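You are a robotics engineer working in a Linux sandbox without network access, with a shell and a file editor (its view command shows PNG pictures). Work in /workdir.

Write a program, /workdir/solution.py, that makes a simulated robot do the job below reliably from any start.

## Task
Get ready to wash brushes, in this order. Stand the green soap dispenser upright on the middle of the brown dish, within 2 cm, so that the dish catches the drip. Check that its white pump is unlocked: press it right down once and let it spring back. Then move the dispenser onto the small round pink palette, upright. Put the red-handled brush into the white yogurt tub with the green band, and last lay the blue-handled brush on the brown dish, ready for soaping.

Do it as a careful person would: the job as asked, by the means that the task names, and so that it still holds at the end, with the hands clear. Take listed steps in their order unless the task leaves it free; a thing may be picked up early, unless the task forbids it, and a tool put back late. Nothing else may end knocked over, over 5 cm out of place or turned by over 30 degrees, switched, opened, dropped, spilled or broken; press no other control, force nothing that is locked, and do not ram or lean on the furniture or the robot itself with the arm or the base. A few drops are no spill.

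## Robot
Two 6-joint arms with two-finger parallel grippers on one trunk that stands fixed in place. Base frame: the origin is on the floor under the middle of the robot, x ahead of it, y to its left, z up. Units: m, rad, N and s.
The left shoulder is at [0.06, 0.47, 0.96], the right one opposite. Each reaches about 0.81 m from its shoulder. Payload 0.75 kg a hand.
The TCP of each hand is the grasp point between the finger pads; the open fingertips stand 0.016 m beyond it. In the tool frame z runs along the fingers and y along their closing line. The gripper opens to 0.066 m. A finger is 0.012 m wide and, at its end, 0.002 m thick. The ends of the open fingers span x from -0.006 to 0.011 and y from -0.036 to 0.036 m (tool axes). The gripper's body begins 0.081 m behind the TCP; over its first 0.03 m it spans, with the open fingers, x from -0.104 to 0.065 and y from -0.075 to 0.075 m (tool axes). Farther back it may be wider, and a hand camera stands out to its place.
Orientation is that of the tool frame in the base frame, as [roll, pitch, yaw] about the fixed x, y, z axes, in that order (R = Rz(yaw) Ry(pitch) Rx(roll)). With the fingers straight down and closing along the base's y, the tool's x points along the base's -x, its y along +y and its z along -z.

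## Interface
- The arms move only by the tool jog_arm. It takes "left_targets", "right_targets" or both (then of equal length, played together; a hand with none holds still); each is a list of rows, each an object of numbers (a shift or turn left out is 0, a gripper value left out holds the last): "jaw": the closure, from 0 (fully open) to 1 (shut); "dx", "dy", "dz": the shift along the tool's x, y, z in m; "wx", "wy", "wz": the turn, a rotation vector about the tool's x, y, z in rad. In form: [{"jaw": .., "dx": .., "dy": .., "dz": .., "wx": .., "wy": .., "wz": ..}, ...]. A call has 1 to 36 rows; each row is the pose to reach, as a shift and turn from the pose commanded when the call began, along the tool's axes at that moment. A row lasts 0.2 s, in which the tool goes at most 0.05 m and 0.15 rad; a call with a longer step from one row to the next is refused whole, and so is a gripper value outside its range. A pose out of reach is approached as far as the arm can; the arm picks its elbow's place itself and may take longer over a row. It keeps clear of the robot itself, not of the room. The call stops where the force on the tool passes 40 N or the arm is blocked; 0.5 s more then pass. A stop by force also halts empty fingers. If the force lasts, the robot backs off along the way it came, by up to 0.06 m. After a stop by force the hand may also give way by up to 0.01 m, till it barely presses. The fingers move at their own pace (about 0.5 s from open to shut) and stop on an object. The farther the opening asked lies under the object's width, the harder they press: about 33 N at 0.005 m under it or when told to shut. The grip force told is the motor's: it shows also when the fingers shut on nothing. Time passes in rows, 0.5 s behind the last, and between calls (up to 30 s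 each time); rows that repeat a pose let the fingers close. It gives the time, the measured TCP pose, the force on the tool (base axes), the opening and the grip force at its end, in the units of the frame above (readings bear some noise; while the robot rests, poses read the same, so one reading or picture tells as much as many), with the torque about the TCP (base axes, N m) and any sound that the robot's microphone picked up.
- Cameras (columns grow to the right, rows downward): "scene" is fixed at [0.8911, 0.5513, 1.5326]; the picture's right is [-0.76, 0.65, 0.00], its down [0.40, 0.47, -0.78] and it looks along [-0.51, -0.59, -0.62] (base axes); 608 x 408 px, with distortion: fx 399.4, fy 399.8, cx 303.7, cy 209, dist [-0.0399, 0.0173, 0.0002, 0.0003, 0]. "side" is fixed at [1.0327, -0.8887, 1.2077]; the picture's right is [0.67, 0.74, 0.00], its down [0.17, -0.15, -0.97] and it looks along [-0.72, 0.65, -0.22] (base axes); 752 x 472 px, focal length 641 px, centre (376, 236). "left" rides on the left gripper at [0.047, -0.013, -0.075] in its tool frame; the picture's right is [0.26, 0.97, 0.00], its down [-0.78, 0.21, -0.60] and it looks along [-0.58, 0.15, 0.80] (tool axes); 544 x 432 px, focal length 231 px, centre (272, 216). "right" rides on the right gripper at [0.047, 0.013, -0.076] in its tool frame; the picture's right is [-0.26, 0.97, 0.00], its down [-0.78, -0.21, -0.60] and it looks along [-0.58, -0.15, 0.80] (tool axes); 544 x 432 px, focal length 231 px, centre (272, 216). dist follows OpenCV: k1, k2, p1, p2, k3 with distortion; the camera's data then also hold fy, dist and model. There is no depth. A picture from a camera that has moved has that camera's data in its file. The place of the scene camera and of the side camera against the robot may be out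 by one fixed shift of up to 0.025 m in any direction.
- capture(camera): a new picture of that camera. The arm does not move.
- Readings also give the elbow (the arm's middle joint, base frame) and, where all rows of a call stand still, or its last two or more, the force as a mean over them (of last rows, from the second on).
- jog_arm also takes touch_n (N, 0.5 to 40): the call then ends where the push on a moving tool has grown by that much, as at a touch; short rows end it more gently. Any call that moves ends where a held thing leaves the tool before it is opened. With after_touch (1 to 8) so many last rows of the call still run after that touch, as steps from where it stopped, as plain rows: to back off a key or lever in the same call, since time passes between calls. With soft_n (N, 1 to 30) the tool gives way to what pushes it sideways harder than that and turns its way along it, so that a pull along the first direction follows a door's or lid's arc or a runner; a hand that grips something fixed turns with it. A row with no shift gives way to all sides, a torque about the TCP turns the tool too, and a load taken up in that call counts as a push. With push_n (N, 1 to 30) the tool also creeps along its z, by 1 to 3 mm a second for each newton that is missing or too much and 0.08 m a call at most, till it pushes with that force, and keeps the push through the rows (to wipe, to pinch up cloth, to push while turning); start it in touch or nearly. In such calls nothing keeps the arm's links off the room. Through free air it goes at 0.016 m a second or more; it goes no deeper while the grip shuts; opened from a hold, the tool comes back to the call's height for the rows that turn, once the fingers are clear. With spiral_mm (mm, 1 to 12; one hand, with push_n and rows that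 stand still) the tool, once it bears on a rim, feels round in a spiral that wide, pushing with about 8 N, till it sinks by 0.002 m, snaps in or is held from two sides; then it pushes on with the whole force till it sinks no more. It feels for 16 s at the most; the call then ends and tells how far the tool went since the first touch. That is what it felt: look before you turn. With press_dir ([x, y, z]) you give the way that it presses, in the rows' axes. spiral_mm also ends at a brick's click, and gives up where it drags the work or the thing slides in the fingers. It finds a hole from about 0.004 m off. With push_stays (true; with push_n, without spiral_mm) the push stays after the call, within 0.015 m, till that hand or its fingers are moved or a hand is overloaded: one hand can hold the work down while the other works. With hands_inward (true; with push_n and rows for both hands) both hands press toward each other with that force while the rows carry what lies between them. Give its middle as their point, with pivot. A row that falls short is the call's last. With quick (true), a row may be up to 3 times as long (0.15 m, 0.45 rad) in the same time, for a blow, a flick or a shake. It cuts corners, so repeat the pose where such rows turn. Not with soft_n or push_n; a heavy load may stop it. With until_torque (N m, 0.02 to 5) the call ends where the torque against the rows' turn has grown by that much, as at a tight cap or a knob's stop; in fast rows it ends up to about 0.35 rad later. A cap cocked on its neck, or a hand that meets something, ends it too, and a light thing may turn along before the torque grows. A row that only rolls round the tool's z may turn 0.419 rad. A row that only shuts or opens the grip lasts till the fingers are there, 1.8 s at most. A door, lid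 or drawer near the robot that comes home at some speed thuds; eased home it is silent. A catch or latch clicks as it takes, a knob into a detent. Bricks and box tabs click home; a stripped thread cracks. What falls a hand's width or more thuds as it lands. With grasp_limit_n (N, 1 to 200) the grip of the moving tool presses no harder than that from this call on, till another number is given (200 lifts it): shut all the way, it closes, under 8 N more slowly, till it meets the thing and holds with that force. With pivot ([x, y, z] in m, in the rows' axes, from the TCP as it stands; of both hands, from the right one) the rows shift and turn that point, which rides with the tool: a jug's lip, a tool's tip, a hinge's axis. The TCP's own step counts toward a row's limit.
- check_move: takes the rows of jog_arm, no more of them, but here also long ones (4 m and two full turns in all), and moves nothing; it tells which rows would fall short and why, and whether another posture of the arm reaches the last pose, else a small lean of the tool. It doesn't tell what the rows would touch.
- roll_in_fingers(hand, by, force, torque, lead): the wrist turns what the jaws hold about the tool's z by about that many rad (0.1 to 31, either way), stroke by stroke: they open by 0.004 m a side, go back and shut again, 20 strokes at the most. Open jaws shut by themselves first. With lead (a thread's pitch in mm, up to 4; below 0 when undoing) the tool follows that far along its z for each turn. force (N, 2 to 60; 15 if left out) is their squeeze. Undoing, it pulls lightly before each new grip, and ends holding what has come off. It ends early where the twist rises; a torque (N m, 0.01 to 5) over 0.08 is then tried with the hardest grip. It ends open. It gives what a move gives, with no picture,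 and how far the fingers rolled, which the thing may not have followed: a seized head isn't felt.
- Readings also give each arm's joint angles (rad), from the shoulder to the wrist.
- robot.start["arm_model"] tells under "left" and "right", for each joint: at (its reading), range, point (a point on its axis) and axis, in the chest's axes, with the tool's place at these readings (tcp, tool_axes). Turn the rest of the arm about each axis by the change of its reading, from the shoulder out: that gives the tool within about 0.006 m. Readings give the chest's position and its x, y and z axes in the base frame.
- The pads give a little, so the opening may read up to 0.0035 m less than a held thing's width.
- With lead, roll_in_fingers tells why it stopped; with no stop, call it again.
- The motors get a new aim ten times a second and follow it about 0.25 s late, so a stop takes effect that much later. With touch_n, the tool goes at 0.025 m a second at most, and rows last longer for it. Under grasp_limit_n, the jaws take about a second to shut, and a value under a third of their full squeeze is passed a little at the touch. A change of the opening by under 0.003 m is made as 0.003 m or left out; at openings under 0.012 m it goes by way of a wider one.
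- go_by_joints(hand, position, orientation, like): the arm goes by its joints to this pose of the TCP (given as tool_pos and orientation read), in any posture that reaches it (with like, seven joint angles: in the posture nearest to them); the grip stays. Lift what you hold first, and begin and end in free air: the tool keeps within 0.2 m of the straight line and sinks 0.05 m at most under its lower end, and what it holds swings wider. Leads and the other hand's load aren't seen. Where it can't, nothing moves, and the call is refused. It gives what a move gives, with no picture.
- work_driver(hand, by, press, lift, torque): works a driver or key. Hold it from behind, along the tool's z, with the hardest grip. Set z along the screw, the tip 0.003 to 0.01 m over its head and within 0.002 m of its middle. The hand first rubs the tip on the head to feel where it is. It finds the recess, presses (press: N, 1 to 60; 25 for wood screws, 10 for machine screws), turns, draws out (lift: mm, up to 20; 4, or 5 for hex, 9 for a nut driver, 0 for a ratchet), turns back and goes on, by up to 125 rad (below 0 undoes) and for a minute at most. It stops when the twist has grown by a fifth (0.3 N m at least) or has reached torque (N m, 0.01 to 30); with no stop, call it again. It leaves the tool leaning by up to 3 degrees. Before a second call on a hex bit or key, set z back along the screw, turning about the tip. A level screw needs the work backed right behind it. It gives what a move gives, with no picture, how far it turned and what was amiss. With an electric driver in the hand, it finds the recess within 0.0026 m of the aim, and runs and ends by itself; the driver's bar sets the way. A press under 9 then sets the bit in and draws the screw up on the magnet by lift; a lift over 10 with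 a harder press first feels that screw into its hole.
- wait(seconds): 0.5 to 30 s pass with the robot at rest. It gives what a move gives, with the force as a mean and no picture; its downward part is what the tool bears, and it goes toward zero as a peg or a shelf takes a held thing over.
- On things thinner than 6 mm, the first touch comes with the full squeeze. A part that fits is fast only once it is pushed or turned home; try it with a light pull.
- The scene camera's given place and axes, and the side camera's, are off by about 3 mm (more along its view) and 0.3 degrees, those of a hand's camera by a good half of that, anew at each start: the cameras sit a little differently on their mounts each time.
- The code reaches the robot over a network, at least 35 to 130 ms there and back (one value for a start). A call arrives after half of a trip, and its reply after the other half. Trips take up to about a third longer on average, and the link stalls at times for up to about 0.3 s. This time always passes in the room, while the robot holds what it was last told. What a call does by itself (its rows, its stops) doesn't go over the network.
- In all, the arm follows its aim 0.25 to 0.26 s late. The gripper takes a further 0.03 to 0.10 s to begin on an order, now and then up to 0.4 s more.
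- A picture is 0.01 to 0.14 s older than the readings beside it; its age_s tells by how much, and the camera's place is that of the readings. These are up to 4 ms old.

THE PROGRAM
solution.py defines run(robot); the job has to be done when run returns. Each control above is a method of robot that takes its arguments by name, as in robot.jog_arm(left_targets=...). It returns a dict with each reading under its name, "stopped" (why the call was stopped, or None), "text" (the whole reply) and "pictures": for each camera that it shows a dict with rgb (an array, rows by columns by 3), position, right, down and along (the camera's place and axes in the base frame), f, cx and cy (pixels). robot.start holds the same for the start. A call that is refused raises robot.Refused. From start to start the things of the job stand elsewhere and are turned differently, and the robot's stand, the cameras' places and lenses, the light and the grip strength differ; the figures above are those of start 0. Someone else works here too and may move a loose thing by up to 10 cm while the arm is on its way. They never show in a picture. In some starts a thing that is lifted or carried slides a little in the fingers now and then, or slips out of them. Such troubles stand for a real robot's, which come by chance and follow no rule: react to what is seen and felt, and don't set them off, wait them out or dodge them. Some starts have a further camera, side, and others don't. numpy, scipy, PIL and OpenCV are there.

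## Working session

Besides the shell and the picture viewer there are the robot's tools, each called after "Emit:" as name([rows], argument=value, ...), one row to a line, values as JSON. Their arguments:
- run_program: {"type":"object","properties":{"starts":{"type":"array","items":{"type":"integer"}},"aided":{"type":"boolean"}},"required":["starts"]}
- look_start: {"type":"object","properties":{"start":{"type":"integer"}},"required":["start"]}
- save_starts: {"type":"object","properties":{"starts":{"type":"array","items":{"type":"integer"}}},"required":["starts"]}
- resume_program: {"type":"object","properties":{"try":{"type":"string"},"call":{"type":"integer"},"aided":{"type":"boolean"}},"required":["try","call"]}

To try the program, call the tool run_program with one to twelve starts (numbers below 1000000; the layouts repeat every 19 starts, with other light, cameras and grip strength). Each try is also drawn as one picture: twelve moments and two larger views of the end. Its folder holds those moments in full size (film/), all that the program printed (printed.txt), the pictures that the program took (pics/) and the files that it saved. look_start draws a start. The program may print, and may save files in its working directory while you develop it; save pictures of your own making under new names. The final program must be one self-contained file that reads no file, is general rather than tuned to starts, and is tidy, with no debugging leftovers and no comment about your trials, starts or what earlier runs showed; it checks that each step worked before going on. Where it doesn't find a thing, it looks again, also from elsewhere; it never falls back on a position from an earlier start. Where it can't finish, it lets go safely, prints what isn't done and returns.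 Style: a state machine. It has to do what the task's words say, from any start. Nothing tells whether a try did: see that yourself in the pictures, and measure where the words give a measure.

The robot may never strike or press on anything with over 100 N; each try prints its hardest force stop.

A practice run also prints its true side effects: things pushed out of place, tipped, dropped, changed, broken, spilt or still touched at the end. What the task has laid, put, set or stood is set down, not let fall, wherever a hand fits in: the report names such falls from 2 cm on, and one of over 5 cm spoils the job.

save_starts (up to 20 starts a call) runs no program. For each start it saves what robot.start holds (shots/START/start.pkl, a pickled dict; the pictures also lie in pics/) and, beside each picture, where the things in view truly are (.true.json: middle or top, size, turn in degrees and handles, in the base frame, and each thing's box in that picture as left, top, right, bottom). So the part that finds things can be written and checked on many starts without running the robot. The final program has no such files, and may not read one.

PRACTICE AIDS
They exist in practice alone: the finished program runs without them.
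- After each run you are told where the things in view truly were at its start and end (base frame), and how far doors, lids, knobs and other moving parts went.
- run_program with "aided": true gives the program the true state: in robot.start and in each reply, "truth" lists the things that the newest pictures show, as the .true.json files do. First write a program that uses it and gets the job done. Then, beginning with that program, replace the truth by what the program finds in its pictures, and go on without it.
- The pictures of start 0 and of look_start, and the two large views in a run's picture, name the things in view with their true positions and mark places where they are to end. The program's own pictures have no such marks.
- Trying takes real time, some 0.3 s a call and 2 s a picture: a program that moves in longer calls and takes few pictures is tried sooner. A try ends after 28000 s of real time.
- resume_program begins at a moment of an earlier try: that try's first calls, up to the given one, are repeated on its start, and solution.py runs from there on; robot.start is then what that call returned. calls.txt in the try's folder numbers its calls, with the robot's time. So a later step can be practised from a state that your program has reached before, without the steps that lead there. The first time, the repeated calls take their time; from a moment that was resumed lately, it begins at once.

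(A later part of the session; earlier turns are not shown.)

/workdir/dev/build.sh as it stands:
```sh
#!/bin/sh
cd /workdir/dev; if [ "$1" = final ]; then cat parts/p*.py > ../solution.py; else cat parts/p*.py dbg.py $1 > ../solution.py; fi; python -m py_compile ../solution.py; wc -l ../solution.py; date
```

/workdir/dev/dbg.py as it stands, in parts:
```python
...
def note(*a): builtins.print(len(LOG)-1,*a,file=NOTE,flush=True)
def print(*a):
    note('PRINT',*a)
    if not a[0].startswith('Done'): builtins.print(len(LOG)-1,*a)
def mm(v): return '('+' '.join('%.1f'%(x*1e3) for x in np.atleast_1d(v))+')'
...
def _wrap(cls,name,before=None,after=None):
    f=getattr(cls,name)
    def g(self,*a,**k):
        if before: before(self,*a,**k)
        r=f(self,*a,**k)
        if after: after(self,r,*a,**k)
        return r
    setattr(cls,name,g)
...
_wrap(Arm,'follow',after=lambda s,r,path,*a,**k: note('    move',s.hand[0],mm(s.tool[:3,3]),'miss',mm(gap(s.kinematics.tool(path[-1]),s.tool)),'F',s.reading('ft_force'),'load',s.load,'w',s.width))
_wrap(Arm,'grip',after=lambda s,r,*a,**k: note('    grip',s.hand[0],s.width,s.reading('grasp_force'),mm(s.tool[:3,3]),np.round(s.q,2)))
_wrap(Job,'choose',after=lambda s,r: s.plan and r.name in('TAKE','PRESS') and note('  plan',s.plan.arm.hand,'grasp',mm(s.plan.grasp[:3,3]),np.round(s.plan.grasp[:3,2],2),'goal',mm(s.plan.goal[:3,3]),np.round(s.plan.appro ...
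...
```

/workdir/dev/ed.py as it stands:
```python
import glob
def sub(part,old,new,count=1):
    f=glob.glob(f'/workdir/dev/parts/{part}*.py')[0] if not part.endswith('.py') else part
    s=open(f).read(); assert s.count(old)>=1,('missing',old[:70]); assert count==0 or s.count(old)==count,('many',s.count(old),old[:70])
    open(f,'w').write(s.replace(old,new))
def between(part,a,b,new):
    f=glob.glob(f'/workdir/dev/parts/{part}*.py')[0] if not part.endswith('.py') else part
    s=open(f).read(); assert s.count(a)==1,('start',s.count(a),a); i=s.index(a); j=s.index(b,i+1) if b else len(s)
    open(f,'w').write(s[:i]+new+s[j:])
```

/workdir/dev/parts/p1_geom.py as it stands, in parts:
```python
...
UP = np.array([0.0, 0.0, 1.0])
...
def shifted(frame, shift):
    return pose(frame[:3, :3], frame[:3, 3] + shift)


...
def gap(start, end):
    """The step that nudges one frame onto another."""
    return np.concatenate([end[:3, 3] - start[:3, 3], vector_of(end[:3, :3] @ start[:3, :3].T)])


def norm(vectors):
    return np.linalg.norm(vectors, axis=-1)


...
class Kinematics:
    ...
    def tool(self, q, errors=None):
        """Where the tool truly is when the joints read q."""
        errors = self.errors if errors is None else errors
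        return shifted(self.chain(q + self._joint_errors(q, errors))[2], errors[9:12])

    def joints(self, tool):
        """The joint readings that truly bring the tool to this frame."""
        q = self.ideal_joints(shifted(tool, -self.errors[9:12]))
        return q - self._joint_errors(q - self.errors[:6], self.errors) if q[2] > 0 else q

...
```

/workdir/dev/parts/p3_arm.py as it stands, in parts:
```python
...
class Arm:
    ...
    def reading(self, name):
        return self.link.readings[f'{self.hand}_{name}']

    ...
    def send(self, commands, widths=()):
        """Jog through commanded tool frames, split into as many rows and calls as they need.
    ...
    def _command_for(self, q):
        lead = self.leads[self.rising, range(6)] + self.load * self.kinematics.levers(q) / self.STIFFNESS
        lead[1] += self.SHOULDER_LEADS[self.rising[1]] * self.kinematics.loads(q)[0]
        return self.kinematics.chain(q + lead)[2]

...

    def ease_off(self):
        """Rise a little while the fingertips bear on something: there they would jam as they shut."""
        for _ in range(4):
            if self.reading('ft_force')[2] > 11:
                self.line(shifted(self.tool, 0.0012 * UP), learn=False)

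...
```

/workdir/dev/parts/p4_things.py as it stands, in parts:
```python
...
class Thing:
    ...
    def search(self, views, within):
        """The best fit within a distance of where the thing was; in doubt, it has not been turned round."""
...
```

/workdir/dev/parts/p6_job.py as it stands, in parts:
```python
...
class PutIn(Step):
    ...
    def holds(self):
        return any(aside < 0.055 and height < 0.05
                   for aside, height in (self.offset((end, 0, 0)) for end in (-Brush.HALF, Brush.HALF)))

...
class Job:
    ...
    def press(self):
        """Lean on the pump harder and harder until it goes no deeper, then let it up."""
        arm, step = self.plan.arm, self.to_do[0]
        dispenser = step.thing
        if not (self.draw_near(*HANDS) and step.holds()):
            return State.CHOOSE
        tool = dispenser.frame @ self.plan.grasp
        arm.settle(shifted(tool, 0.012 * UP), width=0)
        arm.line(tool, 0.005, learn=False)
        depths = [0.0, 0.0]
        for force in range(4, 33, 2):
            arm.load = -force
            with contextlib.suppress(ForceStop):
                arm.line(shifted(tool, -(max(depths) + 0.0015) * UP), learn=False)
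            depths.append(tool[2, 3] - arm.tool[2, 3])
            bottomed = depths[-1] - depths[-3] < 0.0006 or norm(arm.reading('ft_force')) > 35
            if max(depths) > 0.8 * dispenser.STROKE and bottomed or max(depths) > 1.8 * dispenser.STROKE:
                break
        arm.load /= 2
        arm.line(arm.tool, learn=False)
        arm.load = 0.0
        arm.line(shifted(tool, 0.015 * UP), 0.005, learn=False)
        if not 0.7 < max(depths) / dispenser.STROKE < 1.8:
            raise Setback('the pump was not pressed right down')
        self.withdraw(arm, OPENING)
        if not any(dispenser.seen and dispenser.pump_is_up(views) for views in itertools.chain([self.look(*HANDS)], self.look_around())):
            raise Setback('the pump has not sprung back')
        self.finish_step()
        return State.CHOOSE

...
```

```bash
cd /workdir/dev; sort -n o1 o2 | awk '{printf "%s:%s ", $1, $2}'; sort -n o1 o2 | grep -E "^(11|25|26) " | cut -c1-200
```

```text
arm.line(shifted(tool,:-0.001 arm.line(shifted(tool,:-0.001 arm.line(tool,:0.005, arm.line(tool,:0.005, arm.line(tool,:0.008, arm.line(tool,:0.008, return:arm.line(shifted(arm.tool, return:arm.line(shifted(arm.tool, self.go(self.plan.arm,:self.plan.approach[0]) self.go(self.plan.arm,:self.plan.approach[0]) self.line(tool,:**options) self.line(tool,:**options) state:= state:= /workdir/dev/parts/p3_arm.py:142::UserWarning: /workdir/dev/parts/p3_arm.py:142::UserWarning: /workdir/dev/parts/p6_job.py:112::UserWarning: /workdir/dev/parts/p6_job.py:112::UserWarning: /workdir/dev/parts/p6_job.py:168::UserWarning: /workdir/dev/parts/p6_job.py:168::UserWarning: /workdir/dev/parts/p6_job.py:181::UserWarning: /workdir/dev/parts/p6_job.py:181::UserWarning: /workdir/dev/parts/p6_job.py:265::UserWarning: /workdir/dev/parts/p6_job.py:265::UserWarning: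 /workdir/dev/parts/p6_job.py:303::UserWarning: /workdir/dev/parts/p6_job.py:303::UserWarning: /workdir/dev/parts/p6_job.py:305::UserWarning: /workdir/dev/parts/p6_job.py:305::UserWarning: 0:6s 1:11s 2:3s 3:39s 4:10s 5:10s 6:13s 7:5s 8:4s 9:5s 10:12s 11:9s 12:4s 13:6s 14:14s 15:18s 16:3s 17:3s 18:15s 19:7s 20:7s 21:10s 22:93s 23:5s 24:14s 25:13s 26:13s 27:3s 28:4s 29:7s 30:8s 31:6s 32:18s 33:9s 34:18s 35:5s 36:3s 37:4s 38:10s 39:10s 11 9s s:R x0 p10>10 h47 m0.14 | P:L p30 | s:R x0 p20>20 h47 m0.40 | nolook | r:L x-67 p78>-11 h151 m0.36 | b:R x-90 p78>78 h49 m0.43
25 13s s:R x0 p10>10 h48 m0.02 | P:L p20 | r:L x-70 p90>-0 h151 m0.46 | nolook | b:L x-3 p78>78 h11 m0.42 | b:R x-97 p56>56 h132 m0.24
26 13s s:R x0 p10>10 h47 m0.02 | P:L p20 | s:L x0 p30>30 h47 m0.24 | s:R x0 p20>20 h31 m0.55 | r:L x-73 p78>30 h152 m0.55 | b:L x-15 p90>90 h12 m0.43 | b:L x-97 p56>56 h52 m0.30
```

Emit:
run_program(starts=[1,5,7,9], aided=true)

```text
start 1: the program ran to its end; ended at 244 s after 131 calls; force stops 0; side effects: none; picture: runs/010_start1/film.png
truly, at the start (base frame, m): soap dispenser middle [0.538, -0.275, 0.848], turned 90.0 degrees; glazed dish middle [0.616, -0.027, 0.793], turned -104.0 degrees; soap dispenser pump middle [0.538, -0.285, 0.938], slid to -0.0 (shut 0.0, open 0.013); round palette middle [0.463, -0.106, 0.786], turned 168.0 degrees; wash brush middle [0.45, 0.271, 0.786], turned -60.0 degrees; yogurt tub middle [0.615, 0.201, 0.844], turned 21.0 degrees; glaze brush middle [0.331, 0.099, 0.786], turned 85.0 degrees
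truly, at the end (base frame, m): soap dispenser middle [0.462, -0.108, 0.861], turned 166.0 degrees; glazed dish middle [0.616, -0.027, 0.793], turned -104.0 degrees; soap dispenser pump middle [0.471, -0.11, 0.95], slid to -0.0 (shut 0.0, open 0.013); round palette middle [0.463, -0.106, 0.786], turned 169.0 degrees; wash brush middle [0.623, 0.225, 0.877], turned -113.0 degrees; yogurt tub middle [0.615, 0.201, 0.844], turned 21.0 degrees; glaze brush middle [0.618, -0.027, 0.811], turned 71.0 degrees; string spool middle [0.36, 0.45, 0.818], turned 90.0 degrees; twine offcut middle [0.46, 0.454, 0.782]; card set middle [0.64, 0.388, 0.819], turned 108.0 degrees; card set middle [0.645, 0.386, 0.822], turned 120.0 degrees; card set middle [0.649, 0.387, 0.825], turned 112.0 degrees; card set middle [0.655, 0.382, 0.828], turned 117.0 degrees; paperback book middle [0.643, 0.364, 0.797], turned 110.0 degrees
truly, parts that move: soap dispenser pump slides from 0 (shut) to 13 (open) mm: -0 at the start, -0 to 11 on the way, -0 at the end; stickered laptop lid turns from 0 (shut) to 135 (open) degrees: 107 at the start, 107 to 107 on the way, 107 at the end

start 5: the program ran to its end; ended at 271 s after 152 calls; force stops 0; side effects: none; picture: runs/010_start5/film.png
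truly, at the start (base frame, m): soap dispenser middle [0.64, -0.223, 0.848], turned 90.0 degrees; glazed dish middle [0.597, 0.041, 0.793], turned 9.0 degrees; soap dispenser pump middle [0.64, -0.233, 0.938], slid to -0.0 (shut 0.0, open 0.013); round palette middle [0.431, -0.13, 0.786], turned 159.0 degrees; wash brush middle [0.422, 0.333, 0.786], turned -8.0 degrees; yogurt tub middle [0.597, 0.21, 0.844], turned 92.0 degrees; glaze brush middle [0.358, 0.143, 0.786], turned 122.0 degrees
truly, at the end (base frame, m): soap dispenser middle [0.43, -0.133, 0.861], turned 106.0 degrees; glazed dish middle [0.597, 0.041, 0.793], turned 9.0 degrees; soap dispenser pump middle [0.432, -0.143, 0.95], slid to -0.0 (shut 0.0, open 0.013); round palette middle [0.431, -0.13, 0.786], turned 159.0 degrees; wash brush middle [0.592, 0.191, 0.871], turned 66.0 degrees; yogurt tub middle [0.597, 0.21, 0.844], turned 92.0 degrees; glaze brush middle [0.6, 0.043, 0.811], turned -30.0 degrees; string spool middle [0.36, 0.5, 0.818], turned 90.0 degrees
truly, parts that move: soap dispenser pump slides from 0 (shut) to 13 (open) mm: -0 at the start, -0 to 13 on the way, -0 at the end; stickered laptop lid turns from 0 (shut) to 135 (open) degrees: 107 at the start, 107 to 107 on the way, 107 at the end

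start 7: the program ran to its end; ended at 244 s after 127 calls; force stops 0; side effects: none; picture: runs/010_start7/film.png
truly, at the start (base frame, m): soap dispenser middle [0.56, -0.147, 0.848], turned 90.0 degrees; glazed dish middle [0.571, 0.02, 0.793], turned 12.0 degrees; soap dispenser pump middle [0.56, -0.157, 0.938], slid to -0.0 (shut 0.0, open 0.013); round palette middle [0.446, -0.199, 0.786], turned -100.0 degrees; wash brush middle [0.439, 0.251, 0.786], turned 84.0 degrees; yogurt tub middle [0.612, 0.206, 0.844], turned 44.0 degrees; glaze brush middle [0.349, 0.251, 0.786], turned -107.0 degrees; string spool middle [0.36, 0.5, 0.818], turned 90.0 degrees
truly, at the end (base frame, m): soap dispenser middle [0.448, -0.199, 0.861], turned 91.0 degrees; glazed dish middle [0.571, 0.02, 0.793], turned 12.0 degrees; soap dispenser pump middle [0.448, -0.209, 0.95], slid to -0.0 (shut 0.0, open 0.013); round palette middle [0.446, -0.199, 0.786], turned -100.0 degrees; wash brush middle [0.635, 0.205, 0.873], turned 180.0 degrees; yogurt tub middle [0.612, 0.206, 0.844], turned 44.0 degrees; glaze brush middle [0.57, 0.02, 0.811], turned -47.0 degrees; string spool middle [0.36, 0.5, 0.818], turned 90.0 degrees
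truly, parts that move: soap dispenser pump slides from 0 (shut) to 13 (open) mm: -0 at the start, -0 to 11.6 on the way, -0 at the end; stickered laptop lid turns from 0 (shut) to 135 (open) degrees: 107 at the start, 107 to 107 on the way, 107 at the end

start 9: the program ran to its end; ended at 238 s after 130 calls; force stops 0; side effects: none; picture: runs/010_start9/film.png
truly, at the start (base frame, m): soap dispenser middle [0.515, -0.184, 0.848], turned 90.0 degrees; glazed dish middle [0.465, -0.016, 0.793], turned 91.0 degrees; soap dispenser pump middle [0.515, -0.194, 0.938], slid to -0.0 (shut 0.0, open 0.013); round palette middle [0.391, -0.213, 0.786], turned 4.0 degrees; wash brush middle [0.498, 0.24, 0.786], turned -84.0 degrees; yogurt tub middle [0.611, 0.118, 0.844], turned 14.0 degrees; glaze brush middle [0.358, 0.194, 0.786], turned 125.0 degrees; string spool middle [0.36, 0.45, 0.818], turned 90.0 degrees
truly, at the end (base frame, m): soap dispenser middle [0.391, -0.213, 0.861], turned 105.0 degrees; glazed dish middle [0.465, -0.016, 0.793], turned 91.0 degrees; soap dispenser pump middle [0.394, -0.222, 0.95], slid to -0.0 (shut 0.0, open 0.013); round palette middle [0.391, -0.213, 0.786], turned 4.0 degrees; wash brush middle [0.612, 0.142, 0.878], turned -91.0 degrees; yogurt tub middle [0.611, 0.118, 0.844], turned 14.0 degrees; glaze brush middle [0.465, -0.017, 0.811], turned -25.0 degrees; string spool middle [0.36, 0.45, 0.818], turned 90.0 degrees; twine offcut middle [0.46, 0.454, 0.782]; card set middle [0.64, 0.388, 0.819], turned 108.0 degrees; card set middle [0.645, 0.386, 0.822], turned 120.0 degrees; card set middle [0.649, 0.387, 0.825], turned 112.0 degrees; card set middle [0.655, 0.382, 0.828], turned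 117.0 degrees; card set middle [0.638, 0.393, 0.816], turned 116.0 degrees; paperback book middle [0.643, 0.364, 0.797], turned 110.0 degrees
truly, parts that move: soap dispenser pump slides from 0 (shut) to 13 (open) mm: -0 at the start, -0 to 13 on the way, -0 at the end; stickered laptop lid turns from 0 (shut) to 135 (open) degrees: 107 at the start, 107 to 107 on the way, 107 at the end
```

```bash
cd /workdir/dev; python sm.py 010; cat > pr.py <<'EOF'
import sys,glob,re
import numpy as np
for d in sorted(sum([glob.glob(f'/workdir/runs/{a}*') for a in sys.argv[1:]],[])):
    L=open(d+'/notes.txt').read().split('\n'); out=[]; z0=None
    for i,l in enumerate(L):
        m=re.search(r'move (.) \((\S+) (\S+) (\S+)\) miss \((.*?)\) F \[(.*?)\] load (\S+)',l)
        if m and float(m[7])<0:
            if z0 is None: z0=zp
            F=np.array(eval(m[6])); out.append('%d:%.1f/%.0f'%(-float(m[7]),z0-float(m[4]),F[2])+('!%.0f'%np.linalg.norm(F) if np.linalg.norm(F)>33 else ''))
        elif m: zp=float(m[4])-float(m[5].split()[2])
    print(d.split('/')[-1],' '.join(out))
EOF
python pr.py 007 009 010; grep -h Warning o1 | head -1 | cut -c1-200
```

```text
010_start1 Rtcas|Rp|Rtcas|Ltcas|Rtcacas|k wall=392 so0.68 yo0.83 br0.89 pi0.68 re0.72 bl0.73
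    28:blue~0.23
010_start5 Rtcas|Lp|Ltcas|Ltcas|LtcasLtcas|k wall=433 so0.72 yo0.64 br0.66 pi0.67 re0.64 bl0.93
    60:yogurt~0.61 64:brown~0.56 64:red~0.60 85:blue~0.61 93:blue~0.39 107:red~0.35 125:red~0.62 131:yogurt~0.58 131:red~0.00 138:red~0.00 147:red~0.00
010_start7 Rtcas|Lp|Rtcas|Ltcas|Ltcas|k wall=396 so0.64 yo0.73 br0.76 pi0.67 re0.67 bl1.04
    122:pink~0.54 127:redERR20@0.89
010_start9 Rtcas|Lp|Rtcas|Ltcas|Ltcas|k wall=390 so0.73 yo0.66 br0.72 pi0.68 re0.85 bl0.66
    64:brown~0.60
007_start8 3:0.1/10 6:1.7/6 9:4.2/14 12:6.9/19 15:8.4/21 18:9.8/23 21:10.9/29 24:10.9/32 27:11.1/35!35 13:10.7/19
009_start0 4:3.4/8 6:4.1/10 8:3.9/4 10:6.8/13 12:6.0/7 14:9.3/18 16:8.0/11 18:9.0/12 20:12.2/22 22:11.8/16 24:13.1/26!33 26:13.3/32 28:13.4/34!38 14:12.4/19
009_start1 
009_start2 4:4.5/8 6:7.1/13 8:10.3/14 10:12.5/15 12:13.9/18 14:14.1/22 16:12.6/13 8:7.8/6
009_start3 4:2.9/9 6:2.6/1 8:3.9/2 10:8.3/14 12:9.5/18 14:7.7/10 16:12.4/20 18:12.8/23 20:10.6/15 10:5.9/6
009_start4 4:4.1/10 6:6.5/12 8:8.5/15 10:10.0/16 12:11.3/18 14:12.7/20 16:13.8/24 18:13.7/24 20:13.8/27 10:12.5/18
009_start5 4:2.5/6 6:5.5/11 8:5.0/3 10:8.3/10 12:7.4/8 14:11.4/14 16:10.2/13 18:13.2/21 20:13.5/25 22:13.6/29 11:12.8/16
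009_start6 4:3.1/10 6:5.7/11 8:8.2/13 10:9.9/15 12:11.3/17 14:12.2/20 16:12.3/22 18:11.4/13 9:6.5/5
010_start1 4:4.5/8 6:6.4/12 8:9.1/12 10:9.8/15 12:7.7/6 14:12.4/19 16:12.5/20 18:10.7/13 9:6.3/4
010_start5 4:2.5/4 6:5.5/10 8:7.8/14 10:10.2/16 12:11.4/17 14:12.6/19 16:13.6/20 18:13.6/24 20:13.7/24 10:13.1/15
010_start7 4:4.6/8 6:6.5/14 8:7.5/10 10:9.6/16 12:7.5/8 14:11.9/20 16:12.4/17 18:10.7/15 9:6.1/4
010_start9 4:4.9/9 6:6.4/7 8:9.2/14 10:11.2/16 12:12.0/16 14:13.3/20 16:14.0/22 18:14.0/20 20:14.2/22 10:12.1/13
/workdir/dev/parts/p6_job.py:168: UserWarning: Gimbal lock detected. Setting third angle to zero since it is not possible to uniquely determine all angles.
```

```bash
cd /workdir/dev; cat > x.py <<'EOF'
from ed import *
sub('p3','''    def ease_off(self):''','''    def bear_down(self, tool, force):
        """Go on downward toward a frame with a force. The joints keep the leads of the way down."""
        self.load = -force
        self.send([self._command_for(self.kinematics.joints(tool))] * 2)

    def ease_off(self):''')
between('p6','''        depths = [0.0, 0.0]''','''        arm.load /= 2''','''        depths = [0.0] * 4
        with contextlib.suppress(ForceStop):
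            for force in range(4, 35, 2):
                arm.bear_down(shifted(tool, -(depths[-1] + 0.001) * UP), force)
                depths.append(max(depths[-1], tool[2, 3] - arm.tool[2, 3]))
                bottomed = depths[-1] > 0.7 * dispenser.STROKE and depths[-1] - depths[-5] < 0.001
                if bottomed or depths[-1] > 1.8 * dispenser.STROKE or norm(arm.reading('ft_force')) > 37:
                    break
''')
sub('p6','0.7 < max(depths) /','0.7 < depths[-1] /')
sub('p6','aside < 0.055 and height < 0.05','aside < 0.055 and height < 0.065')
sub('dbg.py',"_wrap(Arm,'grip'","""_wrap(Arm,'bear_down',after=lambda s,r,tool,f: note('    move',s.hand[0],mm(s.tool[:3,3]),'miss',mm(gap(tool,s.tool)),'F',s.reading('ft_force'),'load',s.load,'w',s.width))
_wrap(Arm,'grip'""")
EOF
python x.py && ./build.sh; grep -h "in hand" ../runs/010*/notes.txt | cut -c1-80; grep -E "^(9[5-9]|10[0-9]|13[0-9]|14[0-9]|15.) .*(red brush|wash brush|STATE)" ../runs/010_start5/notes.txt | cut -c1-140
```

```text
1751 ../solution.py
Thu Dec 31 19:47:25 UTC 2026
28   in hand moved (-3.1 -0.7 1.3 -12.8 -1.3 29.7)
70   in hand moved (1.5 0.3 -0.3 11.4 -13.4 -25.5)
92   in hand moved (-0.2 -0.1 -1.0 15.1 -4.7 -0.2)
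113   in hand moved (-0.2 1.2 1.7 6.3 -4.6 7.5)
117   in hand moved (-0.5 -0.6 -0.1 0.4 -0.8 0.5)
28   in hand moved (-2.9 1.3 3.2 5.0 2.7 0.1)
71   in hand moved (-1.4 4.5 0.0 42.4 21.1 -6.6)
93   in hand moved (2.1 -5.6 -0.9 -48.4 -24.2 -20.1)
116   in hand moved (0.3 0.3 -0.2 9.4 20.5 11.9)
138   in hand moved (-0.8 -0.5 -1.6 8.2 17.4 -0.7)
28   in hand moved (-0.3 -0.6 0.5 -12.2 1.5 25.3)
70   in hand moved (-0.1 -0.1 1.1 -0.4 -4.0 22.8)
91   in hand moved (0.4 0.9 -0.2 -3.6 -0.5 5.6)
113   in hand moved (0.0 0.2 0.3 0.9 -6.3 -7.2)
28   in hand moved (0.2 0.6 0.6 0.0 5.3 13.8)
71   in hand moved (1.4 -0.7 -1.1 -11.7 -6.2 -2.9)
92   in hand moved (0.9 1.3 0.2 7.7 -1.3 1.8)
114   in hand moved (0.5 0.2 -3.3 22.9 39.2 -0.3)
100     TRUE wash brush [0.592, 0.191, 0.871] 66.0 58 [0.783, 0.959] None
102   find red brush 1.01  (590.7 191.3 871.1) yaw 67 tilt 58.6 err (-1.3 0.3 0.1) tyaw 66.0 ttilt 58
102 STATE CHOOSE t=191 cpu=41 wall=316
102 PRINT Done: put the red brush into the tub.
102 STATE CHOOSE t=191 cpu=41 wall=316
102 STATE TAKE t=191 cpu=42 wall=317
107   find red brush 0.35 UNSEEN (590.7 191.3 871.1) yaw 67 tilt 58.6 err (-1.3 0.3 0.1) tyaw 66.0 ttilt 58
131   find red brush 0.00 UNSEEN (589.5 190.6 871.2) yaw 66 tilt 58.2 err (-2.5 -0.4 0.2) tyaw 66.0 ttilt 58
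134 STATE CARRY t=250 cpu=47 wall=396
135 STATE AIM t=253 cpu=47 wall=402
138   find red brush 0.00 UNSEEN (589.5 190.6 871.2) yaw 66 tilt 58.2 err (-2.5 -0.4 0.2) tyaw 66.0 ttilt 58
138 STATE SET_DOWN t=253 cpu=48 wall=405
147   find red brush 0.00 UNSEEN (589.5 190.6 871.2) yaw 66 tilt 58.2 err (-2.5 -0.4 0.2) tyaw 66.0 ttilt 58
147 STATE CHOOSE t=265 cpu=49 wall=422
147 STATE CHOOSE t=265 cpu=49 wall=422
147 STATE CHECK t=265 cpu=49 wall=422
152   find red brush 0.73  (587.7 192.8 871.7) yaw 71 tilt 58.9 err (-4.3 1.8 0.7) tyaw 66.0 ttilt 58
152   find red brush 0.67  (588.3 196.2 866.5) yaw 80 tilt 57.0 err (-3.7 5.2 -4.5) tyaw 66.0 ttilt 58
```

Emit:
run_program(starts=[10,11,12,13,14,8], aided=true)

```text
start 10: the program ran to its end; ended at 281 s after 153 calls; force stops 0; side effects: none; picture: runs/011_start10/film.png
truly, at the start (base frame, m): soap dispenser middle [0.452, -0.18, 0.848], turned 90.0 degrees; glazed dish middle [0.589, 0.004, 0.793], turned -157.0 degrees; soap dispenser pump middle [0.452, -0.19, 0.938], slid to -0.0 (shut 0.0, open 0.013); round palette middle [0.351, -0.018, 0.786], turned 144.0 degrees; wash brush middle [0.458, 0.255, 0.786], turned 108.0 degrees; yogurt tub middle [0.598, 0.233, 0.844], turned 166.0 degrees; glaze brush middle [0.332, 0.253, 0.786], turned -100.0 degrees; string spool middle [0.36, 0.5, 0.818], turned 90.0 degrees
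truly, at the end (base frame, m): soap dispenser middle [0.353, -0.019, 0.861], turned 75.0 degrees; glazed dish middle [0.589, 0.004, 0.793], turned -157.0 degrees; soap dispenser pump middle [0.35, -0.028, 0.95], slid to -0.0 (shut 0.0, open 0.013); round palette middle [0.351, -0.018, 0.786], turned 144.0 degrees; wash brush middle [0.609, 0.211, 0.878], turned 112.0 degrees; yogurt tub middle [0.598, 0.233, 0.844], turned 166.0 degrees; glaze brush middle [0.589, 0.002, 0.811], turned -40.0 degrees; string spool middle [0.36, 0.5, 0.818], turned 90.0 degrees
truly, parts that move: soap dispenser pump slides from 0 (shut) to 13 (open) mm: -0 at the start, -0 to 13 on the way, -0 at the end; stickered laptop lid turns from 0 (shut) to 135 (open) degrees: 107 at the start, 107 to 107 on the way, 107 at the end

start 11: the program ran to its end; ended at 241 s after 138 calls; force stops 0; side effects: none; picture: runs/011_start11/film.png
truly, at the start (base frame, m): soap dispenser middle [0.621, -0.06, 0.848], turned 90.0 degrees; glazed dish middle [0.485, -0.01, 0.793], turned -1.0 degrees; soap dispenser pump middle [0.621, -0.07, 0.938], slid to -0.0 (shut 0.0, open 0.013); round palette middle [0.516, -0.183, 0.786], turned 76.0 degrees; wash brush middle [0.481, 0.258, 0.786], turned 114.0 degrees; yogurt tub middle [0.631, 0.186, 0.844], turned -4.0 degrees; glaze brush middle [0.366, 0.105, 0.786], turned 80.0 degrees; string spool middle [0.36, 0.45, 0.818], turned 90.0 degrees
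truly, at the end (base frame, m): soap dispenser middle [0.515, -0.186, 0.861], turned 76.0 degrees; glazed dish middle [0.485, -0.01, 0.793], turned -1.0 degrees; soap dispenser pump middle [0.513, -0.196, 0.95], slid to -0.0 (shut 0.0, open 0.013); round palette middle [0.516, -0.183, 0.786], turned 76.0 degrees; wash brush middle [0.632, 0.162, 0.877], turned 90.0 degrees; yogurt tub middle [0.631, 0.186, 0.844], turned -4.0 degrees; glaze brush middle [0.486, -0.008, 0.811], turned 50.0 degrees; string spool middle [0.36, 0.45, 0.818], turned 90.0 degrees; twine offcut middle [0.46, 0.454, 0.782]; card set middle [0.64, 0.388, 0.819], turned 108.0 degrees; card set middle [0.645, 0.386, 0.822], turned 120.0 degrees; card set middle [0.649, 0.387, 0.825], turned 112.0 degrees; card set middle [0.655, 0.382, 0.828], turned 117.0 degrees
truly, parts that move: soap dispenser pump slides from 0 (shut) to 13 (open) mm: -0 at the start, -0 to 13 on the way, -0 at the end; stickered laptop lid turns from 0 (shut) to 135 (open) degrees: 107 at the start, 107 to 107 on the way, 107 at the end

start 12: the program ran to its end; ended at 288 s after 154 calls; force stops 0; side effects: none; picture: runs/011_start12/film.png
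truly, at the start (base frame, m): soap dispenser middle [0.627, -0.28, 0.848], turned 90.0 degrees; glazed dish middle [0.593, -0.091, 0.793], turned 4.0 degrees; soap dispenser pump middle [0.627, -0.29, 0.938], slid to -0.0 (shut 0.0, open 0.013); round palette middle [0.439, -0.235, 0.786], turned 37.0 degrees; wash brush middle [0.486, 0.154, 0.786], turned 86.0 degrees; yogurt tub middle [0.588, 0.115, 0.844], turned -11.0 degrees; glaze brush middle [0.406, -0.068, 0.786], turned 22.0 degrees
truly, at the end (base frame, m): soap dispenser middle [0.439, -0.235, 0.861], turned 91.0 degrees; glazed dish middle [0.593, -0.091, 0.793], turned 4.0 degrees; soap dispenser pump middle [0.44, -0.244, 0.95], slid to -0.0 (shut 0.0, open 0.013); round palette middle [0.439, -0.235, 0.786], turned 37.0 degrees; wash brush middle [0.579, 0.091, 0.878], turned 68.0 degrees; yogurt tub middle [0.588, 0.115, 0.844], turned -11.0 degrees; glaze brush middle [0.593, -0.092, 0.811], turned 22.0 degrees; string spool middle [0.36, 0.4, 0.818], turned 90.0 degrees; twine offcut middle [0.46, 0.404, 0.782]; card set middle [0.64, 0.338, 0.819], turned 108.0 degrees; card set middle [0.645, 0.336, 0.822], turned 120.0 degrees; card set middle [0.649, 0.337, 0.825], turned 112.0 degrees; card set middle [0.655, 0.332, 0.828], turned 117.0 degrees; paperback book middle [0.643, 0.314, 0.797], turned 110.0 degrees
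truly, parts that move: soap dispenser pump slides from 0 (shut) to 13 (open) mm: -0 at the start, -0 to 13 on the way, -0 at the end; stickered laptop lid turns from 0 (shut) to 135 (open) degrees: 107 at the start, 107 to 107 on the way, 107 at the end

start 13: the program ran to its end; ended at 251 s after 155 calls; force stops 0; side effects: none; picture: runs/011_start13/film.png
truly, at the start (base frame, m): soap dispenser middle [0.527, -0.174, 0.848], turned 90.0 degrees; glazed dish middle [0.607, -0.046, 0.793], turned 170.0 degrees; soap dispenser pump middle [0.527, -0.184, 0.938], slid to -0.0 (shut 0.0, open 0.013); round palette middle [0.343, -0.051, 0.786], turned 6.0 degrees; wash brush middle [0.47, 0.213, 0.786], turned -93.0 degrees; yogurt tub middle [0.574, 0.249, 0.844], turned 154.0 degrees; glaze brush middle [0.354, 0.111, 0.786], turned -122.0 degrees; string spool middle [0.36, 0.5, 0.818], turned 90.0 degrees
truly, at the end (base frame, m): soap dispenser middle [0.345, -0.051, 0.861], turned 105.0 degrees; glazed dish middle [0.607, -0.046, 0.793], turned 170.0 degrees; soap dispenser pump middle [0.347, -0.061, 0.95], slid to -0.0 (shut 0.0, open 0.013); round palette middle [0.343, -0.051, 0.786], turned 6.0 degrees; wash brush middle [0.551, 0.258, 0.877], turned -22.0 degrees; yogurt tub middle [0.575, 0.25, 0.844], turned 154.0 degrees; glaze brush middle [0.608, -0.047, 0.811], turned -44.0 degrees; string spool middle [0.36, 0.5, 0.818], turned 90.0 degrees
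truly, parts that move: soap dispenser pump slides from 0 (shut) to 13 (open) mm: -0 at the start, -0 to 13 on the way, -0 at the end; stickered laptop lid turns from 0 (shut) to 135 (open) degrees: 107 at the start, 107 to 107 on the way, 107 at the end

start 14: the program ran to its end; ended at 249 s after 147 calls; force stops 0; side effects: none; picture: runs/011_start14/film.png
truly, at the start (base frame, m): soap dispenser middle [0.562, -0.049, 0.848], turned 90.0 degrees; glazed dish middle [0.601, 0.102, 0.793], turned -85.0 degrees; soap dispenser pump middle [0.562, -0.059, 0.938], slid to -0.0 (shut 0.0, open 0.013); round palette middle [0.354, -0.135, 0.786], turned -76.0 degrees; wash brush middle [0.47, 0.28, 0.786], turned 90.0 degrees; yogurt tub middle [0.585, 0.27, 0.844], turned -65.0 degrees; glaze brush middle [0.406, 0.28, 0.786], turned 97.0 degrees
truly, at the end (base frame, m): soap dispenser middle [0.353, -0.135, 0.861], turned 90.0 degrees; glazed dish middle [0.601, 0.102, 0.793], turned -85.0 degrees; soap dispenser pump middle [0.354, -0.145, 0.95], slid to -0.0 (shut 0.0, open 0.013); round palette middle [0.354, -0.135, 0.786], turned -76.0 degrees; wash brush middle [0.594, 0.252, 0.871], turned 112.0 degrees; yogurt tub middle [0.585, 0.269, 0.844], turned -65.0 degrees; glaze brush middle [0.601, 0.102, 0.811], turned 156.0 degrees
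truly, parts that move: soap dispenser pump slides from 0 (shut) to 13 (open) mm: -0 at the start, -0 to 13 on the way, -0 at the end; stickered laptop lid turns from 0 (shut) to 135 (open) degrees: 107 at the start, 107 to 107 on the way, 107 at the end
91 Setback: the fingers missed the red brush.

start 8: the program ran to its end; ended at 238 s after 133 calls; force stops 0; side effects: none; picture: runs/011_start8/film.png
truly, at the start (base frame, m): soap dispenser middle [0.531, -0.179, 0.848], turned 90.0 degrees; glazed dish middle [0.424, 0.045, 0.793], turned 2.0 degrees; soap dispenser pump middle [0.531, -0.189, 0.938], slid to -0.0 (shut 0.0, open 0.013); round palette middle [0.384, -0.182, 0.786], turned 132.0 degrees; wash brush middle [0.475, 0.249, 0.786], turned -73.0 degrees; yogurt tub middle [0.624, 0.197, 0.844], turned 157.0 degrees; glaze brush middle [0.377, 0.231, 0.786], turned -88.0 degrees
truly, at the end (base frame, m): soap dispenser middle [0.384, -0.184, 0.861], turned 94.0 degrees; glazed dish middle [0.424, 0.045, 0.793], turned 2.0 degrees; soap dispenser pump middle [0.385, -0.194, 0.95], slid to -0.0 (shut 0.0, open 0.013); round palette middle [0.384, -0.182, 0.786], turned 132.0 degrees; wash brush middle [0.615, 0.219, 0.878], turned -69.0 degrees; yogurt tub middle [0.624, 0.197, 0.844], turned 157.0 degrees; glaze brush middle [0.424, 0.044, 0.811], turned -88.0 degrees; string spool middle [0.36, 0.5, 0.818], turned 90.0 degrees
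truly, parts that move: soap dispenser pump slides from 0 (shut) to 13 (open) mm: -0 at the start, -0 to 13 on the way, -0 at the end; stickered laptop lid turns from 0 (shut) to 135 (open) degrees: 107 at the start, 107 to 107 on the way, 107 at the end
```

```bash
cd /workdir/dev; python sm.py 011; python pr.py 011;  grep -E "^(8[2-9]|9[0-9]|10[0-9]) .*(red brush|TRUE|STATE|move l|grip|plan)" ../runs/011_start14/notes.txt | cut -c1-150 | head -32; grep -E "TRUE (yog|glazed|round)" ../runs/01[01]*/notes.txt | cut -c1-120
```

```text
011_start8 Rtcas|Lp|Rtcas|Ltcas|Ltcas|k wall=391 so0.78 yo0.78 br0.74 pi0.72 re0.67 bl0.98
011_start10 Rtcas|Lp|Ltcas|LtcasLtcas|Ltcas|k wall=466 so0.71 yo0.72 br0.70 pi0.70 re0.69 bl0.71
    85:pink~0.59 92:blueERR9@0.71 101:blue~0.03 101:red~0.00 105:blue~0.53 125:blue~0.33
011_start11 Rtcas|Lp|Rtcas|Ltcas|Rtcas|k wall=404 so0.65 yo0.71 br0.64 pi0.80 re0.65 bl0.84
    28:blueERR10@0.84 37:blue~0.10 65:blue~0.60 93:red~0.48 97:red~0.61 101:red~0.57 116:red~0.62
011_start12 Rtcas|Rp|Rtcas|LtcasLtcas|Rtcas|k wall=459 so0.76 yo0.69 br0.81 pi0.78 re0.82 bl0.90
    29:red~0.60 105:red~0.00 154:redERR9@0.94
011_start13 Rtcas|Rp|Rtcas|Ltcas|LtcasLtcas|k wall=415 so0.63 yo0.79 br0.85 pi0.73 re0.92 bl0.99
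    21:blue~0.36 28:blue~0.36 37:blue~0.36 42:blue~0.48 63:blue~0.58 150:pink~0.59
011_start14 Ltcas|Lp|Ltcas|LtR?Ltcas|Ltcas|k wall=397 so0.76 yo0.77 br0.81 pi0.66 re0.91 bl0.89
    21:pink~0.50 88:pink~0.00
    91 PRINT Setback: the fingers missed the red brush.
011_start10 4:5.0/7 6:7.3/11 8:9.5/12 10:11.2/15 12:12.7/16 14:13.9/20 16:14.0/21 18:14.0/23 20:14.2/27 22:14.3/27 11:13.7/18
011_start11 4:4.4/8 6:7.5/11 8:10.4/12 10:12.1/16 12:13.6/16 14:14.5/20 16:14.9/22 18:15.0/25 20:15.0/24 22:15.0/28 11:14.8/16
011_start12 4:4.0/8 6:7.1/11 8:9.8/12 10:12.0/14 12:12.8/16 14:14.5/18 16:14.6/22 18:14.7/23 20:14.8/24 22:14.8/26 11:13.7/17
011_start13 4:3.5/7 6:5.5/11 8:7.9/11 10:9.1/15 12:10.6/18 14:11.8/18 16:13.0/20 18:13.8/23 20:14.1/25 22:14.1/28 24:14.2/30 26:14.4/31 13:11.9/20
011_start14 4:4.2/8 6:6.3/13 8:8.9/12 10:10.3/14 12:12.5/16 14:13.0/20 16:13.8/23 18:13.9/25 20:14.0/26 22:14.1/28 24:14.2/31 12:13.6/19
011_start8 4:2.6/10 6:5.1/12 8:7.7/14 10:8.7/16 12:9.8/19 14:11.4/21 16:12.3/23 18:13.0/25 20:13.7/28 22:13.8/31 24:13.9/31 26:13.9/34!34 13:12.1/22
83   find red brush 1.15  (471.8 284.0 786.0) yaw 90 tilt 0.0 err (1.8 4.0 0.0) tyaw 90.0 ttilt 0
83 STATE CHOOSE t=143 cpu=32 wall=243
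83 STATE CHOOSE t=143 cpu=32 wall=243
83   plan left grasp (-89.7 0.0 12.9) [ 0.21  0.   -0.98] goal (571.7 257.7 879.1) [-0.64  0.96  1.08  0.1   1.22 -2.33] [-0.1   0.68  1.36 -1.25  1.1
83 STATE TAKE t=143 cpu=33 wall=244
86     move l (471.1 181.0 866.4) miss (-1.1 1.4 -1.0 3.5 2.5 7.1) F [-17.2, 12.2, -0.5] load 0.0 w 0.0657
88   find red brush 1.15  (471.3 283.5 786.0) yaw 90 tilt 0.0 err (1.3 3.5 0.0) tyaw 90.0 ttilt 0
89     move l (471.8 190.2 814.5) miss (0.4 0.2 -2.0 4.7 0.8 4.7) F [2.8, -2.7, 4.9] load 0.0 w 0.0357
90     move l (472.2 194.5 798.4) miss (0.7 0.8 -0.5 4.0 2.2 2.0) F [2.9, -3.4, 5.5] load 0.0 w 0.0356
91     grip l 0.0 25.9 (471.6 195.3 796.8) [-0.64  0.97  1.08  0.11  1.22 -2.33]
91 PRINT Setback: the fingers missed the red brush.
91 STATE RECOVER t=161 cpu=34 wall=271
92     grip l 0.0364 0.0 (472.2 195.8 796.6) [-0.64  0.97  1.08  0.11  1.22 -2.33]
93     move l (474.0 180.5 866.9) miss (1.7 -0.3 1.9 -5.7 -5.8 3.4) F [0.4, 0.5, -8.1] load 0.0 w 0.0364
93 STATE SEARCH t=166 cpu=34 wall=278
96     move l (359.2 162.1 1078.1) miss (-0.8 2.1 -1.9 7.6 6.6 7.1) F [8.3, -8.0, -1.4] load 0.0 w 0.066
97     TRUE wash brush [0.441, 0.225, 0.786] 89.0 0 [0.78, 0.792] None
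99   find red brush 1.18  (442.0 227.9 786.0) yaw 89 tilt 0.0 err (1.0 2.9 0.0) tyaw 89.0 ttilt 0
99 STATE CHOOSE t=174 cpu=36 wall=293
99   plan left grasp (-70.0 -0.0 11.0) [-0.  0. -1.] goal (595.2 252.6 879.1) [-0.67  0.87  1.25 -0.07  1.01  0.88] [-0.13  0.77  1.28 -1.41  0.9   1.
99 STATE TAKE t=174 cpu=36 wall=293
101     move l (440.9 158.2 866.5) miss (0.5 0.3 -0.5 2.7 -1.1 3.6) F [1.5, -2.1, 5.2] load 0.0 w 0.066
103   find red brush 1.20  (442.0 228.1 786.0) yaw 89 tilt 0.0 err (1.0 3.1 0.0) tyaw 89.0 ttilt 0
104     move l (442.0 158.5 815.7) miss (1.5 0.4 0.7 -2.1 -1.4 -0.7) F [1.9, -2.0, 6.1] load 0.0 w 0.036
105     move l (441.4 158.6 814.6) miss (0.9 0.5 -0.4 -2.2 -1.3 -1.0) F [3.3, -0.8, 5.9] load 0.0 w 0.036
106     move l (441.0 158.6 795.6) miss (0.5 0.5 -1.4 2.6 1.7 -1.3) F [3.4, -3.0, 3.8] load 0.0 w 0.036
107     grip l 0.0125 31.1 (440.7 158.5 795.4) [-0.67  0.88  1.25 -0.07  1.01  0.87]
107 STATE CARRY t=191 cpu=37 wall=313
108     move l (603.2 232.9 1086.1) miss (-1.0 1.2 -1.5 9.6 3.3 -4.4) F [22.9, -2.7, 2.6] load 0.0 w 0.0125
108 STATE AIM t=196 cpu=37 wall=320
109     TRUE wash brush [0.593, 0.249, 1.022] 113.0 63 [0.931, 1.114] None
```

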